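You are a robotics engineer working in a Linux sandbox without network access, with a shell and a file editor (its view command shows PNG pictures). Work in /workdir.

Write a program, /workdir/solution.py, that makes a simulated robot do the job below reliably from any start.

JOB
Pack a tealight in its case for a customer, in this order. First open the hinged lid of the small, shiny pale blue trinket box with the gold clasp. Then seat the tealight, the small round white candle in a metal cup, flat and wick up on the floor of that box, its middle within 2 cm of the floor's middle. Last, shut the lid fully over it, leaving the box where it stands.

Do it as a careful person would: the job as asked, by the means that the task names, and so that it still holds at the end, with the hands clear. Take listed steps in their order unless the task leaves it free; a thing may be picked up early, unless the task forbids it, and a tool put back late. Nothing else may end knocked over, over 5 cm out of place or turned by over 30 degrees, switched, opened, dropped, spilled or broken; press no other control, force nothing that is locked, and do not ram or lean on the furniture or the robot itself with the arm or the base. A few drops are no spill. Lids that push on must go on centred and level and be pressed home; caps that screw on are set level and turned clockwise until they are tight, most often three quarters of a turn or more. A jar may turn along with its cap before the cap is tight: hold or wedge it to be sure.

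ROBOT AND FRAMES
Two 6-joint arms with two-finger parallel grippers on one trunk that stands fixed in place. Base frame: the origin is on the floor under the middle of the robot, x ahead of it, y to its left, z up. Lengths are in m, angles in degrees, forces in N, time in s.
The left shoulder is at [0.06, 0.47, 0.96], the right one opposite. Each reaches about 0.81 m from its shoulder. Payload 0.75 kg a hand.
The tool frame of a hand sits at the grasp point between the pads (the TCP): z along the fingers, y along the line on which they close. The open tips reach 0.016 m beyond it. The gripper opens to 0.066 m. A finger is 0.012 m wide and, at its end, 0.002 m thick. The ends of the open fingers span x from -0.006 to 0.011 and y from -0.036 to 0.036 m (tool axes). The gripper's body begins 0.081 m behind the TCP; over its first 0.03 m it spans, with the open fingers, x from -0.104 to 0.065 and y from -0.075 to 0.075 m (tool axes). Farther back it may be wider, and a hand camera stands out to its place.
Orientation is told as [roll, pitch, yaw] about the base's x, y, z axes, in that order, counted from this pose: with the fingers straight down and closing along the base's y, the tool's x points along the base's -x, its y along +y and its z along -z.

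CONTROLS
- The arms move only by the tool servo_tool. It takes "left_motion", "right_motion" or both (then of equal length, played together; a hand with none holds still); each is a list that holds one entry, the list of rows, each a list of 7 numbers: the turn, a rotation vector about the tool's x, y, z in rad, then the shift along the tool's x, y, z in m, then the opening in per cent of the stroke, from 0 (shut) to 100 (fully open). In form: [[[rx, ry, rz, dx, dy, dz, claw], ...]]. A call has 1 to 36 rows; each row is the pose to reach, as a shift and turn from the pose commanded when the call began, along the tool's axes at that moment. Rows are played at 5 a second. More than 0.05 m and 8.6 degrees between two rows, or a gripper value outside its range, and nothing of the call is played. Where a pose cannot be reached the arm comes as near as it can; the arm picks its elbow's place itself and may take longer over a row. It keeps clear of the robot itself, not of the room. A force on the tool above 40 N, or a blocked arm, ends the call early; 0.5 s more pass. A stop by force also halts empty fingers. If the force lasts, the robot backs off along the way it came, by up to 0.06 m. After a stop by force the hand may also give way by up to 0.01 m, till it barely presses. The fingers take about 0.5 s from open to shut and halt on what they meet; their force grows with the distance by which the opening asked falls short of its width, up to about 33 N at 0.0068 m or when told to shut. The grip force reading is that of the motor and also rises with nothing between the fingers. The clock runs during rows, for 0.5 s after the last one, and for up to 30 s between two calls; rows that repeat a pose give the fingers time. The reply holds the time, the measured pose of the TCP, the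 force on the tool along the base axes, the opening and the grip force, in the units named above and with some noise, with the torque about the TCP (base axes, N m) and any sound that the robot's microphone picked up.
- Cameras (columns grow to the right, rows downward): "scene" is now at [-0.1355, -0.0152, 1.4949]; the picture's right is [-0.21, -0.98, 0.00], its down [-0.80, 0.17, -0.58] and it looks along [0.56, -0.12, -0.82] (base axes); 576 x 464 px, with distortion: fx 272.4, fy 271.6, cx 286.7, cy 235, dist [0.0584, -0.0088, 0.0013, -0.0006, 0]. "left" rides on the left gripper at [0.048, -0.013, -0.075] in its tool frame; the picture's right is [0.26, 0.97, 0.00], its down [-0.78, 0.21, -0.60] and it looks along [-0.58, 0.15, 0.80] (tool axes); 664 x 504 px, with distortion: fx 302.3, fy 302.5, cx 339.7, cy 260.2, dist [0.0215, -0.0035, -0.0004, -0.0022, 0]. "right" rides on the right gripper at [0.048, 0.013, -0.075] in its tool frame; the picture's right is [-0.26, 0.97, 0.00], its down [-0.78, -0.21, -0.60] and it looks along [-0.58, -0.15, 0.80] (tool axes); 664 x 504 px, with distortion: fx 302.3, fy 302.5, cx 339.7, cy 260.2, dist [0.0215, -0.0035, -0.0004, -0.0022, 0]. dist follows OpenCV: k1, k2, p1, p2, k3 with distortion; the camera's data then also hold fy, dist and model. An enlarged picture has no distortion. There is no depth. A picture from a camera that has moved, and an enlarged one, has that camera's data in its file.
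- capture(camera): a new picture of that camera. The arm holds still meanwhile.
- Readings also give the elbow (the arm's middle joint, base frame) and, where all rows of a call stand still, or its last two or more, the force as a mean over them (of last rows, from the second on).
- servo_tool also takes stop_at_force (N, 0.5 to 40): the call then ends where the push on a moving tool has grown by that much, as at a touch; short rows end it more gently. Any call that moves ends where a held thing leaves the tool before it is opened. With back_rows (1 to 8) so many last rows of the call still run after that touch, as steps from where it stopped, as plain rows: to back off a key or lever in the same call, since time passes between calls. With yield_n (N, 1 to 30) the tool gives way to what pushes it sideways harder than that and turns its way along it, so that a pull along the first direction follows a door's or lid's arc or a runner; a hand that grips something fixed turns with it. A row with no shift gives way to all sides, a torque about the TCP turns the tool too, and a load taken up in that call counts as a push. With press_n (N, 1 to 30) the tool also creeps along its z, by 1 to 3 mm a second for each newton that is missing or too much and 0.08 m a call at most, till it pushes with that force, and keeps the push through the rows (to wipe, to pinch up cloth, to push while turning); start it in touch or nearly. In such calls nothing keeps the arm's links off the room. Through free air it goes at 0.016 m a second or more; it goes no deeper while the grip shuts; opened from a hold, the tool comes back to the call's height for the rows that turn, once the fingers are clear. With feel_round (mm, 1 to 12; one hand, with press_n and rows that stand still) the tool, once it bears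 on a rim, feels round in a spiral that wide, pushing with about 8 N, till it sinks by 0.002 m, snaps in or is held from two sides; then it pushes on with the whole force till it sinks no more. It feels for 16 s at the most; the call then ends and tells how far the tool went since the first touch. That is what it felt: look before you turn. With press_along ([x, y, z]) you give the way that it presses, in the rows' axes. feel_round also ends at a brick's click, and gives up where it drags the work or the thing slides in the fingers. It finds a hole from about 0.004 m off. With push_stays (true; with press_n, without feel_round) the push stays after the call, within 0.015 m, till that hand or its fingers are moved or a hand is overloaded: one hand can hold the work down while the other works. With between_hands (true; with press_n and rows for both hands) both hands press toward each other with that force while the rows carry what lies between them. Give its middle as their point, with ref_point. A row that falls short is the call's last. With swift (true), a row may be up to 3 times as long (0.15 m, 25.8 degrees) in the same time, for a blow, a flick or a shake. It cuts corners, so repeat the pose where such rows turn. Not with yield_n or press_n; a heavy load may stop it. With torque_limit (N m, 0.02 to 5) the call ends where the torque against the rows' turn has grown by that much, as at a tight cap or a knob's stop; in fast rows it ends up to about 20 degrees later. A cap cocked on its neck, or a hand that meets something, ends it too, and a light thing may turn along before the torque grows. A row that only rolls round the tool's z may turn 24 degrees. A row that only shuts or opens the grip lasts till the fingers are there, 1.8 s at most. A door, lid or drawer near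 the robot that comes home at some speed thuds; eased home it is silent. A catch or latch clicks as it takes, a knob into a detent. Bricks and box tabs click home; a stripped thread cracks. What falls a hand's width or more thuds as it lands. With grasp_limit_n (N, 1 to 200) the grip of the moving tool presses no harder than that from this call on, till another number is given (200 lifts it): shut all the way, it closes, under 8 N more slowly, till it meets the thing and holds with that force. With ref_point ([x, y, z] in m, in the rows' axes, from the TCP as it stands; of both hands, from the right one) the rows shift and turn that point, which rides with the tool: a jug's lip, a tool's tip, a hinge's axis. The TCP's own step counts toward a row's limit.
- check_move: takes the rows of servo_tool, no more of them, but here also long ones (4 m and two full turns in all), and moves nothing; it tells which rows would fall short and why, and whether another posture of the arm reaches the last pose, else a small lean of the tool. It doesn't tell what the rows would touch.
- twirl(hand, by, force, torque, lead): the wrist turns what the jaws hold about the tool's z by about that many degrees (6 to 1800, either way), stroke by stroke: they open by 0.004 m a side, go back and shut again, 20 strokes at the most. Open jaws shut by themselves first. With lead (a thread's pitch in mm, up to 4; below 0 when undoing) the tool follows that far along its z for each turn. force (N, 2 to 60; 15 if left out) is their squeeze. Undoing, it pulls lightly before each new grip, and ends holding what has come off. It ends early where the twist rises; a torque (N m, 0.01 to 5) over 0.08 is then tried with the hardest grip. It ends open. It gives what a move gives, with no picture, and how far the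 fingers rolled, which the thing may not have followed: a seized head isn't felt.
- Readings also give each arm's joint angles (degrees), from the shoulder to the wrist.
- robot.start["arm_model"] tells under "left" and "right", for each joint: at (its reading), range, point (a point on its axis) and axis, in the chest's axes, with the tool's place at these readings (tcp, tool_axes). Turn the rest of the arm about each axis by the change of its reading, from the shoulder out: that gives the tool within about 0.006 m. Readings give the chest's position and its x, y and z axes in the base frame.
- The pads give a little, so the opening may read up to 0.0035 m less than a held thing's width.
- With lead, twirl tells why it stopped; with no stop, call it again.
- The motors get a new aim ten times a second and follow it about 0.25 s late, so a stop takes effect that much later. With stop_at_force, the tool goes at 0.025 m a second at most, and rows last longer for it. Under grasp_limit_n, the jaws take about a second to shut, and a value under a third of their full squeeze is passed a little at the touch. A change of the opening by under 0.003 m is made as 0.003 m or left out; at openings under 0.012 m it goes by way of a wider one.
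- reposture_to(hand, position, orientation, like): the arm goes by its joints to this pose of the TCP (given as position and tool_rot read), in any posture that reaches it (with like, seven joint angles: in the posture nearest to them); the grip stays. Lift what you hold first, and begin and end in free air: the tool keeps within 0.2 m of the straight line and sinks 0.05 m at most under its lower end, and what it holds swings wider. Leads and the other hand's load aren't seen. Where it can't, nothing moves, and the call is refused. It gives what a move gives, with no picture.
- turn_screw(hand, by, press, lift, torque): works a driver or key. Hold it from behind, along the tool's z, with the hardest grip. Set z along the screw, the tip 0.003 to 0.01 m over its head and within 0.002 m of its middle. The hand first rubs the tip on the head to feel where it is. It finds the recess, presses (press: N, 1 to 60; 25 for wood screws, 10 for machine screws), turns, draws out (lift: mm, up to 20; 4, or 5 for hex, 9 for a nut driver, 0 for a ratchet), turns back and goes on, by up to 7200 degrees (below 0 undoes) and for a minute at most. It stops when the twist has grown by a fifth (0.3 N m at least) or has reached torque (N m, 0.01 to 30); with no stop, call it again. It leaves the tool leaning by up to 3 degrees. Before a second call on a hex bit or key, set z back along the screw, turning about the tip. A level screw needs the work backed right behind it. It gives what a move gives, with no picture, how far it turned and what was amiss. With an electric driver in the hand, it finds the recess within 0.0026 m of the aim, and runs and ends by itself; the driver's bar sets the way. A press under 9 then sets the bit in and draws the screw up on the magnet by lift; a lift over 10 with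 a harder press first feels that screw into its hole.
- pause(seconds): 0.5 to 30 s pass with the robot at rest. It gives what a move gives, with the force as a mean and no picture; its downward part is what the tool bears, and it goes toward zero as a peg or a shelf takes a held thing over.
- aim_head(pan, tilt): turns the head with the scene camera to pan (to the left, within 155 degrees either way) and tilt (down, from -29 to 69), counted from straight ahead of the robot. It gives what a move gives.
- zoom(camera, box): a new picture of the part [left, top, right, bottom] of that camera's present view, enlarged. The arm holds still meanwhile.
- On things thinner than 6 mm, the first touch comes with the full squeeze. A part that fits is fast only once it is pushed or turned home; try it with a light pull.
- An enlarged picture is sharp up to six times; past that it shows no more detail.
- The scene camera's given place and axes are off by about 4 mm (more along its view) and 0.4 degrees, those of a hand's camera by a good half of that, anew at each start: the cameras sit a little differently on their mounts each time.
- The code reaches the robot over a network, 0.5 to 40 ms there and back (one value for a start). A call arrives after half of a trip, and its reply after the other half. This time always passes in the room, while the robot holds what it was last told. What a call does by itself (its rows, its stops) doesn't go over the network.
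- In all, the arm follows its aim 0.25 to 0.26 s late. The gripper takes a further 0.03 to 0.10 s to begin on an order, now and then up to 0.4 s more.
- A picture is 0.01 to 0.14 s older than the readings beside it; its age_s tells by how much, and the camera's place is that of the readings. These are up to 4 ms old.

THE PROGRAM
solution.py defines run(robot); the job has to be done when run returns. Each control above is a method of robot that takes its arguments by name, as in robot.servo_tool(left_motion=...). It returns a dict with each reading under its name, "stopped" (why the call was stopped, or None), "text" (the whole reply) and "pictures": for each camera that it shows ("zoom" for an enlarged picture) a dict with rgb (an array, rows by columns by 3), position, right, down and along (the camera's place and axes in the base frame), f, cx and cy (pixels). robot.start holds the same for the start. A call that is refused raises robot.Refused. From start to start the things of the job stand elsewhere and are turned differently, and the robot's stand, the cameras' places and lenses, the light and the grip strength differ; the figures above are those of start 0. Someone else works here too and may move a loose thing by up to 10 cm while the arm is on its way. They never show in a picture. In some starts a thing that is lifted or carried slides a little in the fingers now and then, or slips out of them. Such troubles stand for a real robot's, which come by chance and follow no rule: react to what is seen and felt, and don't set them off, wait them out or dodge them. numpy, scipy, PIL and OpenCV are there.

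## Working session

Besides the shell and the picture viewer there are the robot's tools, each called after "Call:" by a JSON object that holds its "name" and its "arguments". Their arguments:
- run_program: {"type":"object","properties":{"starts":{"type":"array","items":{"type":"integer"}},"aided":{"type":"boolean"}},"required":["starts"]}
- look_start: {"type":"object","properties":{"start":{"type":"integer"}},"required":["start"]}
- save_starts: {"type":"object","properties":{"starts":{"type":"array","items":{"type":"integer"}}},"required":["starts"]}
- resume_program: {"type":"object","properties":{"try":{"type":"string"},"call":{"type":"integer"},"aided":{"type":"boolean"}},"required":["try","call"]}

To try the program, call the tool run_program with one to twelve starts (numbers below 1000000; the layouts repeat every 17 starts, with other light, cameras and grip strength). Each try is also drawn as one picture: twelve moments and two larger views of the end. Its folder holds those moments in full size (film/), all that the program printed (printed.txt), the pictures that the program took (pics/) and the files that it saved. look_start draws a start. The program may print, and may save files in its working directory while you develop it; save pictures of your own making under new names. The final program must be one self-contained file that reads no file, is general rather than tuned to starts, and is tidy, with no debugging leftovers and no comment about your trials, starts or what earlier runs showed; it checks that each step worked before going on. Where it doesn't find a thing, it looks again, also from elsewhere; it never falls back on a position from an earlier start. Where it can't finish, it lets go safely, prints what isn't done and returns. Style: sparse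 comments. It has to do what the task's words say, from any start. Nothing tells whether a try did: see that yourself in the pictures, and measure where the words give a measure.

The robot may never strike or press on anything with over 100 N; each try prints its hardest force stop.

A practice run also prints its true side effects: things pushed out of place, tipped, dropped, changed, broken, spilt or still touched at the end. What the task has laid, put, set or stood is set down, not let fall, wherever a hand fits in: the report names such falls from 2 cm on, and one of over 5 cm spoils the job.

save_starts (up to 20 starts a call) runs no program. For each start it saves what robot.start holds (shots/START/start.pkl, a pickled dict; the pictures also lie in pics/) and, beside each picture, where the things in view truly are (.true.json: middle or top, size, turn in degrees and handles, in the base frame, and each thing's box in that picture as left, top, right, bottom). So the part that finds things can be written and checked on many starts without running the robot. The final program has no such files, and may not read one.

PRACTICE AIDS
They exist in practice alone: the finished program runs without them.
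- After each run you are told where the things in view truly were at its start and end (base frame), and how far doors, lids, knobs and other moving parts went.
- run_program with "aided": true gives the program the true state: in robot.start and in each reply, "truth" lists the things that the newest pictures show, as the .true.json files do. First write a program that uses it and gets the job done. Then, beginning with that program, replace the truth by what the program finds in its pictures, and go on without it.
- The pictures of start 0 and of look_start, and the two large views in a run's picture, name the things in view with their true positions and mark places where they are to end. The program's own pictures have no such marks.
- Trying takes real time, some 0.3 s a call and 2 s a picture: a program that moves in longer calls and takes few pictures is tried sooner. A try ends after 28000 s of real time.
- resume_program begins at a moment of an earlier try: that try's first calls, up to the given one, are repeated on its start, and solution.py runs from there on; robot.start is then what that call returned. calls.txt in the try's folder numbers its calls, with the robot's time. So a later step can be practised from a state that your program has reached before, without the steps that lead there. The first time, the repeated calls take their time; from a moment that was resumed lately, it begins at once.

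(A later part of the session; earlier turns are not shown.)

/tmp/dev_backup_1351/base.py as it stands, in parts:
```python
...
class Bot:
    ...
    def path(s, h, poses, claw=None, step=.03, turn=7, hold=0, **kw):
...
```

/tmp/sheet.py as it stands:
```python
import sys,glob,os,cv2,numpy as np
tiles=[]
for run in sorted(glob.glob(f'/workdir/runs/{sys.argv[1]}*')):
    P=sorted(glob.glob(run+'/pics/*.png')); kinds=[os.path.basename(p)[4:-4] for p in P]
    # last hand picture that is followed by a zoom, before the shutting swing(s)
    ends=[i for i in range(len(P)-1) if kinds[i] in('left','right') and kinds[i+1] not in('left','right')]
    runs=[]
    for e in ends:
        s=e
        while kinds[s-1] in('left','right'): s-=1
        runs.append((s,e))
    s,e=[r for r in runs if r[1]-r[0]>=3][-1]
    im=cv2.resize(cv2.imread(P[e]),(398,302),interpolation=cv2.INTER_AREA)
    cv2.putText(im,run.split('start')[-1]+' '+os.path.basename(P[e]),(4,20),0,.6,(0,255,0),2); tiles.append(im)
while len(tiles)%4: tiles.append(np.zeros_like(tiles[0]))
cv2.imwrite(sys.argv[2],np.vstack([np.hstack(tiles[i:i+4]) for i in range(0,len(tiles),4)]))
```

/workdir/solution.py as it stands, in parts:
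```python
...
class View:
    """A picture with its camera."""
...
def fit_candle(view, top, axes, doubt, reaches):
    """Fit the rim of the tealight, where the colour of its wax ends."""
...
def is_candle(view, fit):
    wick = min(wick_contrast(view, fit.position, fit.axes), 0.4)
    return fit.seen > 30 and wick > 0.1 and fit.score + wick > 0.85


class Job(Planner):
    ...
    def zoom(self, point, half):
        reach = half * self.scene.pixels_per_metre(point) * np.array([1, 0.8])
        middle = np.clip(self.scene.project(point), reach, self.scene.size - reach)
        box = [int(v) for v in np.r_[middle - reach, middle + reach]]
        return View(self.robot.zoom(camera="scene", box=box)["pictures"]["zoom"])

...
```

Call:
{"name": "run_program", "arguments": {"starts": [60013,71234,82345,93456,104567,215678,326789,437890,548901,659012]}}

```text
start 60013: the program ran to its end; ended at 147 s after 66 calls; force stops 0; side effects: none; picture: runs/037_start60013/film.png
truly, at the start (base frame, m): blue trinket box lid middle [0.448, -0.008, 0.971], turned to -0.0 degrees (shut 0.0, open 105.0); tealight middle [0.295, 0.07, 0.928], turned -174.0 degrees; blue trinket box middle [0.448, -0.008, 0.942], turned -144.0 degrees; purple gift box lid middle [0.597, 0.17, 1.036], turned to 0.1 degrees (shut 0.0, open 115.0); gift box middle [0.603, 0.17, 0.977], turned -90.0 degrees
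truly, at the end (base frame, m): blue trinket box lid middle [0.45, -0.007, 0.971], turned to -0.0 degrees (shut 0.0, open 105.0); orange-handled panda mug middle [0.615, 0.345, 0.96], turned -90.0 degrees; sponge middle [0.62, -0.3, 0.936]; purple gift box lid middle [0.597, 0.17, 1.036], turned to 0.1 degrees (shut 0.0, open 115.0); artificial tulip middle [0.636, 0.766, 0.935], turned -90.0 degrees
truly, parts that move: blue trinket box lid turns from 0 (shut) to 105 (open) degrees: -0 at the start, -0 to 105 on the way, -0 at the end; purple gift box lid turns from 0 (shut) to 115 (open) degrees: 0.1 at the start, 0.1 to 0.1 on the way, 0.1 at the end; spray bottle trigger turns from 0 (shut) to 20 (open) degrees: -0 at the start, -0 to -0 on the way, -0 at the end
The tealight is packed and the lid is shut.

start 71234: the program ran to its end; ended at 145 s after 67 calls; force stops 0; side effects: none; picture: runs/037_start71234/film.png
truly, at the start (base frame, m): blue trinket box lid middle [0.429, 0.05, 0.971], turned to -0.0 degrees (shut 0.0, open 105.0); tealight middle [0.347, 0.192, 0.928], turned -44.0 degrees; purple gift box lid middle [0.561, 0.17, 1.036], turned to 0.1 degrees (shut 0.0, open 115.0); blue trinket box middle [0.429, 0.05, 0.942], turned 172.0 degrees; gift box middle [0.567, 0.17, 0.977], turned -90.0 degrees; sponge middle [0.57, -0.3, 0.936]; orange-handled panda mug middle [0.579, 0.345, 0.96], turned -90.0 degrees; water jug middle [0.65, -0.56, 1.005], turned 110.0 degrees; spray bottle trigger middle [0.693, -0.33, 1.145], turned to -0.0 degrees (shut 0.0, open 20.0)
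truly, at the end (base frame, m): blue trinket box lid middle [0.43, 0.052, 0.971], turned to -0.0 degrees (shut 0.0, open 105.0); orange-handled panda mug middle [0.579, 0.345, 0.96], turned -90.0 degrees; sponge middle [0.57, -0.3, 0.936]; water jug middle [0.65, -0.56, 1.005], turned 110.0 degrees; artificial tulip middle [0.586, 0.766, 0.935], turned -90.0 degrees; purple gift box lid middle [0.561, 0.17, 1.036], turned to 0.1 degrees (shut 0.0, open 115.0); spray bottle trigger middle [0.693, -0.33, 1.145], turned to -0.0 degrees (shut 0.0, open 20.0); gift box middle [0.567, 0.17, 0.977], turned -90.0 degrees
truly, parts that move: blue trinket box lid turns from 0 (shut) to 105 (open) degrees: -0 at the start, -0 to 105 on the way, -0 at the end; purple gift box lid turns from 0 (shut) to 115 (open) degrees: 0.1 at the start, 0.1 to 0.1 on the way, 0.1 at the end; spray bottle trigger turns from 0 (shut) to 20 (open) degrees: -0 at the start, -0 to -0 on the way, -0 at the end
The tealight is packed and the lid is shut.

start 82345: the program ran to its end; ended at 180 s after 82 calls; force stops 0; side effects: none; picture: runs/037_start82345/film.png
truly, at the start (base frame, m): blue trinket box lid middle [0.428, -0.012, 0.971], turned to -0.0 degrees (shut 0.0, open 105.0); tealight middle [0.471, 0.17, 0.928], turned 116.0 degrees; blue trinket box middle [0.428, -0.012, 0.942], turned -101.0 degrees; purple gift box lid middle [0.639, 0.12, 1.036], turned to 0.1 degrees (shut 0.0, open 115.0); gift box middle [0.645, 0.12, 0.977], turned -90.0 degrees
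truly, at the end (base frame, m): blue trinket box lid middle [0.427, -0.014, 0.971], turned to -0.0 degrees (shut 0.0, open 105.0)
truly, parts that move: blue trinket box lid turns from 0 (shut) to 105 (open) degrees: -0 at the start, -0 to 105 on the way, -0 at the end; purple gift box lid turns from 0 (shut) to 115 (open) degrees: 0.1 at the start, 0.1 to 0.1 on the way, 0.1 at the end
Setback: the tealight is not where it was.
The tealight is packed and the lid is shut.

start 93456: the program ran to its end; ended at 189 s after 87 calls; force stops 0; side effects: none; picture: runs/037_start93456/film.png
truly, at the start (base frame, m): blue trinket box lid middle [0.454, -0.083, 0.971], turned to -0.0 degrees (shut 0.0, open 105.0); tealight middle [0.365, 0.212, 0.928], turned -147.0 degrees; blue trinket box middle [0.454, -0.083, 0.942], turned 176.0 degrees; purple gift box lid middle [0.605, 0.17, 1.036], turned to 0.1 degrees (shut 0.0, open 115.0); gift box middle [0.611, 0.17, 0.977], turned -90.0 degrees
truly, at the end (base frame, m): blue trinket box lid middle [0.455, -0.088, 0.971], turned to -0.0 degrees (shut 0.0, open 105.0); tealight middle [0.457, -0.089, 0.933], turned 158.0 degrees; trinket blue top [0.455, -0.089, 0.925], turned 176.0 degrees; orange-handled panda mug middle [0.623, 0.345, 0.96], turned -90.0 degrees; sponge middle [0.62, -0.3, 0.936]; artificial tulip middle [0.636, 0.766, 0.935], turned -90.0 degrees; purple gift box lid middle [0.605, 0.17, 1.036], turned to 0.1 degrees (shut 0.0, open 115.0)
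truly, parts that move: blue trinket box lid turns from 0 (shut) to 105 (open) degrees: -0 at the start, -0 to 105 on the way, -0 at the end; purple gift box lid turns from 0 (shut) to 115 (open) degrees: 0.1 at the start, 0.1 to 0.1 on the way, 0.1 at the end; spray bottle trigger turns from 0 (shut) to 20 (open) degrees: -0 at the start, -0 to -0 on the way, -0 at the end
The tealight is packed and the lid is shut.

start 104567: the program ran to its end; ended at 220 s after 97 calls; force stops 0; side effects: none; picture: runs/037_start104567/film.png
truly, at the start (base frame, m): blue trinket box lid middle [0.329, -0.075, 0.971], turned to -0.0 degrees (shut 0.0, open 105.0); tealight middle [0.415, 0.06, 0.928], turned 27.0 degrees; trinket blue top [0.329, -0.074, 0.925], turned -2.0 degrees; blue trinket box middle [0.329, -0.074, 0.942], turned -2.0 degrees; artificial tulip middle [0.636, 0.716, 0.935], turned -90.0 degrees; sponge middle [0.62, -0.35, 0.936]; orange-handled panda mug middle [0.64, 0.295, 0.96], turned -90.0 degrees
truly, at the end (base frame, m): blue trinket box lid middle [0.329, -0.074, 0.971], turned to -0.0 degrees (shut 0.0, open 105.0); tealight middle [0.329, -0.068, 0.933], turned 131.0 degrees; sponge middle [0.62, -0.35, 0.936]; artificial tulip middle [0.636, 0.716, 0.935], turned -90.0 degrees; orange-handled panda mug middle [0.64, 0.295, 0.96], turned -90.0 degrees
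truly, parts that move: blue trinket box lid turns from 0 (shut) to 105 (open) degrees: -0 at the start, -0 to 105 on the way, -0 at the end; spray bottle trigger turns from 0 (shut) to 20 (open) degrees: -0 at the start, -0 to -0 on the way, -0 at the end; purple gift box lid turns from 0 (shut) to 115 (open) degrees: 0.1 at the start, 0.1 to 0.1 on the way, 0.1 at the end
The tealight is packed and the lid is shut.

start 215678: the program ran to its end; ended at 165 s after 75 calls; force stops 0; side effects: none; picture: runs/037_start215678/film.png
truly, at the start (base frame, m): blue trinket box lid middle [0.436, -0.067, 0.971], turned to -0.0 degrees (shut 0.0, open 105.0); tealight middle [0.3, 0.126, 0.928], turned -21.0 degrees; blue trinket box middle [0.436, -0.067, 0.942], turned -116.0 degrees; purple gift box lid middle [0.59, 0.27, 1.036], turned to 0.1 degrees (shut 0.0, open 115.0); orange-handled panda mug middle [0.609, 0.445, 0.96], turned -90.0 degrees; gift box middle [0.596, 0.27, 0.977], turned -90.0 degrees; sponge middle [0.62, -0.2, 0.936]
truly, at the end (base frame, m): blue trinket box lid middle [0.438, -0.068, 0.971], turned to -0.0 degrees (shut 0.0, open 105.0); purple gift box lid middle [0.59, 0.27, 1.036], turned to 0.1 degrees (shut 0.0, open 115.0); orange-handled panda mug middle [0.609, 0.445, 0.96], turned -90.0 degrees; gift box middle [0.596, 0.27, 0.977], turned -90.0 degrees; water jug middle [0.7, -0.46, 1.005], turned 110.0 degrees
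truly, parts that move: blue trinket box lid turns from 0 (shut) to 105 (open) degrees: -0 at the start, -0 to 105 on the way, -0 at the end; purple gift box lid turns from 0 (shut) to 115 (open) degrees: 0.1 at the start, 0.1 to 0.1 on the way, 0.1 at the end; spray bottle trigger turns from 0 (shut) to 20 (open) degrees: -0 at the start, -0 to -0 on the way, -0 at the end
The tealight is packed and the lid is shut.

start 326789: the program ran to its end; ended at 159 s after 72 calls; force stops 0; side effects: none; picture: runs/037_start326789/film.png
truly, at the start (base frame, m): blue trinket box lid middle [0.362, 0.062, 0.971], turned to -0.0 degrees (shut 0.0, open 105.0); tealight middle [0.316, 0.325, 0.928], turned 131.0 degrees; trinket blue top [0.362, 0.062, 0.925], turned -69.0 degrees; blue trinket box middle [0.362, 0.062, 0.942], turned -69.0 degrees; purple gift box lid middle [0.58, 0.22, 1.036], turned to 0.1 degrees (shut 0.0, open 115.0); gift box middle [0.586, 0.22, 0.977], turned -90.0 degrees; orange-handled panda mug middle [0.598, 0.395, 0.96], turned -90.0 degrees; water jug middle [0.7, -0.51, 1.005], turned 110.0 degrees; sponge middle [0.62, -0.25, 0.936]
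truly, at the end (base frame, m): blue trinket box lid middle [0.365, 0.063, 0.971], turned to -0.0 degrees (shut 0.0, open 105.0); orange-handled panda mug middle [0.598, 0.395, 0.96], turned -90.0 degrees; purple gift box lid middle [0.58, 0.22, 1.036], turned to 0.1 degrees (shut 0.0, open 115.0); gift box middle [0.586, 0.22, 0.977], turned -90.0 degrees; water jug middle [0.7, -0.51, 1.005], turned 110.0 degrees
truly, parts that move: blue trinket box lid turns from 0 (shut) to 105 (open) degrees: -0 at the start, -0 to 105 on the way, -0 at the end; purple gift box lid turns from 0 (shut) to 115 (open) degrees: 0.1 at the start, 0.1 to 0.1 on the way, 0.1 at the end
The tealight is packed and the lid is shut.

start 437890: the program ran to its end; ended at 139 s after 68 calls; force stops 0; side effects: none; picture: runs/037_start437890/film.png
truly, at the start (base frame, m): blue trinket box lid middle [0.429, 0.05, 0.971], turned to -0.0 degrees (shut 0.0, open 105.0); tealight middle [0.347, 0.192, 0.928], turned -44.0 degrees; purple gift box lid middle [0.561, 0.17, 1.036], turned to 0.1 degrees (shut 0.0, open 115.0); blue trinket box middle [0.429, 0.05, 0.942], turned 172.0 degrees; gift box middle [0.567, 0.17, 0.977], turned -90.0 degrees; sponge middle [0.57, -0.3, 0.936]; orange-handled panda mug middle [0.579, 0.345, 0.96], turned -90.0 degrees; water jug middle [0.65, -0.56, 1.005], turned 110.0 degrees; spray bottle trigger middle [0.693, -0.33, 1.145], turned to -0.0 degrees (shut 0.0, open 20.0)
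truly, at the end (base frame, m): blue trinket box lid middle [0.424, 0.053, 0.971], turned to -0.0 degrees (shut 0.0, open 105.0); orange-handled panda mug middle [0.579, 0.345, 0.96], turned -90.0 degrees; sponge middle [0.57, -0.3, 0.936]; water jug middle [0.65, -0.56, 1.005], turned 110.0 degrees; artificial tulip middle [0.586, 0.766, 0.935], turned -90.0 degrees; purple gift box lid middle [0.561, 0.17, 1.036], turned to 0.1 degrees (shut 0.0, open 115.0); spray bottle trigger middle [0.693, -0.33, 1.145], turned to -0.0 degrees (shut 0.0, open 20.0); gift box middle [0.567, 0.17, 0.977], turned -90.0 degrees
truly, parts that move: blue trinket box lid turns from 0 (shut) to 105 (open) degrees: -0 at the start, -0 to 105 on the way, -0 at the end; purple gift box lid turns from 0 (shut) to 115 (open) degrees: 0.1 at the start, 0.1 to 0.1 on the way, 0.1 at the end; spray bottle trigger turns from 0 (shut) to 20 (open) degrees: -0 at the start, -0 to -0 on the way, -0 at the end
The tealight is packed and the lid is shut.

start 548901: the program ran to its end; ended at 157 s after 76 calls; force stops 0; side effects: none; picture: runs/037_start548901/film.png
truly, at the start (base frame, m): blue trinket box lid middle [0.424, 0.008, 0.971], turned to -0.0 degrees (shut 0.0, open 105.0); tealight middle [0.413, 0.219, 0.928], turned 55.0 degrees; blue trinket box middle [0.424, 0.008, 0.942], turned 142.0 degrees; purple gift box lid middle [0.582, 0.12, 1.036], turned to 0.1 degrees (shut 0.0, open 115.0); gift box middle [0.588, 0.12, 0.977], turned -90.0 degrees; orange-handled panda mug middle [0.6, 0.295, 0.96], turned -90.0 degrees
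truly, at the end (base frame, m): blue trinket box lid middle [0.421, 0.003, 0.971], turned to -0.0 degrees (shut 0.0, open 105.0); tealight middle [0.422, 0.003, 0.933], turned -98.0 degrees; trinket blue top [0.42, 0.003, 0.925], turned 142.0 degrees; orange-handled panda mug middle [0.6, 0.295, 0.96], turned -90.0 degrees; sponge middle [0.62, -0.35, 0.936]; artificial tulip middle [0.636, 0.716, 0.935], turned -90.0 degrees
truly, parts that move: blue trinket box lid turns from 0 (shut) to 105 (open) degrees: -0 at the start, -0 to 105 on the way, -0 at the end; purple gift box lid turns from 0 (shut) to 115 (open) degrees: 0.1 at the start, 0.1 to 0.1 on the way, 0.1 at the end; spray bottle trigger turns from 0 (shut) to 20 (open) degrees: -0 at the start, -0 to -0 on the way, -0 at the end
The tealight is packed and the lid is shut.

start 659012: the program ran to its end; ended at 192 s after 88 calls; force stops 0; side effects: none; picture: runs/037_start659012/film.png
truly, at the start (base frame, m): blue trinket box lid middle [0.454, -0.083, 0.971], turned to -0.0 degrees (shut 0.0, open 105.0); tealight middle [0.365, 0.212, 0.928], turned -148.0 degrees; blue trinket box middle [0.454, -0.083, 0.942], turned 176.0 degrees; purple gift box lid middle [0.605, 0.17, 1.036], turned to 0.1 degrees (shut 0.0, open 115.0); gift box middle [0.611, 0.17, 0.977], turned -90.0 degrees
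truly, at the end (base frame, m): blue trinket box lid middle [0.458, -0.088, 0.971], turned to -0.0 degrees (shut 0.0, open 105.0); tealight middle [0.456, -0.091, 0.933], turned 143.0 degrees; trinket blue top [0.458, -0.088, 0.925], turned 175.0 degrees; orange-handled panda mug middle [0.623, 0.345, 0.96], turned -90.0 degrees; sponge middle [0.62, -0.3, 0.936]; artificial tulip middle [0.636, 0.766, 0.935], turned -90.0 degrees; purple gift box lid middle [0.605, 0.17, 1.036], turned to 0.1 degrees (shut 0.0, open 115.0)
truly, parts that move: blue trinket box lid turns from 0 (shut) to 105 (open) degrees: -0 at the start, -0 to 105 on the way, -0 at the end; purple gift box lid turns from 0 (shut) to 115 (open) degrees: 0.1 at the start, 0.1 to 0.1 on the way, 0.1 at the end; spray bottle trigger turns from 0 (shut) to 20 (open) degrees: -0 at the start, -0 to -0 on the way, -0 at the end
The tealight is packed and the lid is shut.
```

```bash
python3 /tmp/sheet.py 037 /tmp/sheet037.png; cd /workdir; cat > /tmp/moved.py <<'E'
import sys,glob,json,cv2,numpy as np
sys.path.insert(0,'/workdir'); sys.dont_write_bytecode=True
import solution as S
for run in ['033_start103','033_start108','034_start115','034_start117','037_start82345']:
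    out=[]
    for p in sorted(glob.glob(f'/workdir/runs/{run}/pics/*zoom.png')):
        d=json.load(open(p[:-3]+'json')); d['rgb']=cv2.imread(p)[...,::-1]
        try: v=S.View(d)
        except KeyError: print(d.keys()); raise
        if v.focal[0]<1500: continue
        ray=v.axes@np.r_[(v.size/2-v.middle)/v.focal,1]; g=v.eye+ray*(0.936-v.eye[2])/ray[2]
        f=S.fit_candle(v,g,np.eye(3),[.01,.01,0,0,0,0],(14,9,6,4))
        if S.is_candle(v,f): out.append((p[-12:-9],np.round(f.position[:2],3).tolist()))
    print(run,out)
E
python3 /tmp/moved.py; cmp solution.py dev/final_v1.py && echo same
```

```text
033_start103 [('009', [0.586, 0.268]), ('030', [0.586, 0.268]), ('045', [0.587, 0.187])]
033_start108 [('009', [0.403, 0.278]), ('033', [0.403, 0.278]), ('043', [0.408, 0.202])]
034_start115 [('010', [0.376, 0.122]), ('033', [0.376, 0.122]), ('043', [0.314, 0.114]), ('071', [0.314, 0.114])]
034_start117 [('009', [0.329, 0.327]), ('033', [0.329, 0.327]), ('050', [0.329, 0.263])]
037_start82345 [('009', [0.462, 0.165]), ('033', [0.462, 0.165]), ('051', [0.501, 0.087])]
same
```

View /tmp/sheet037.png

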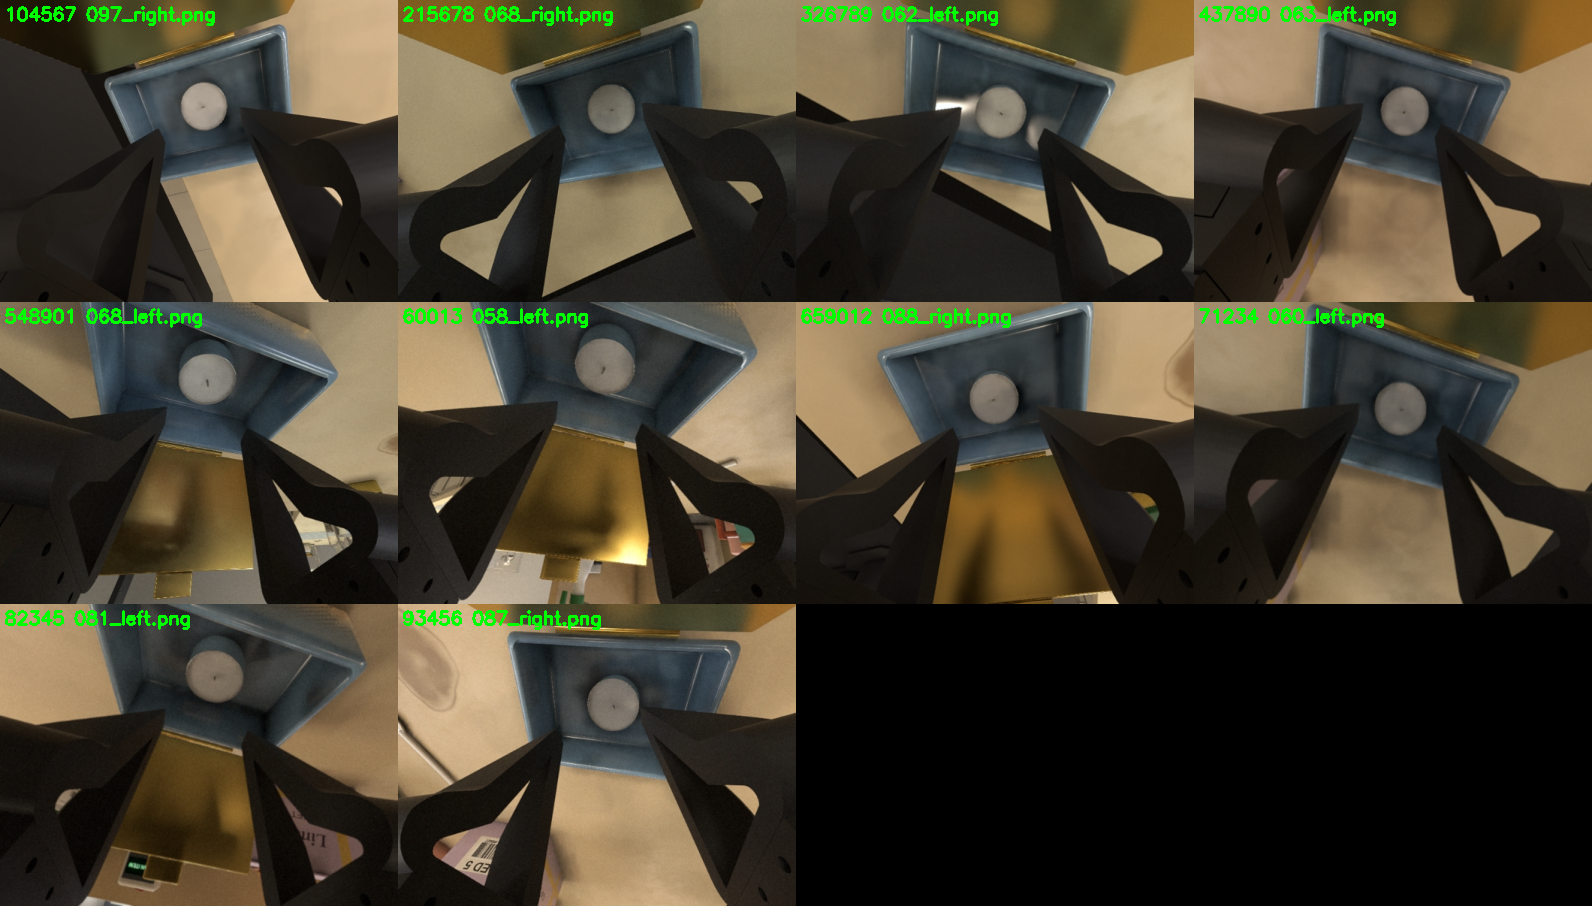

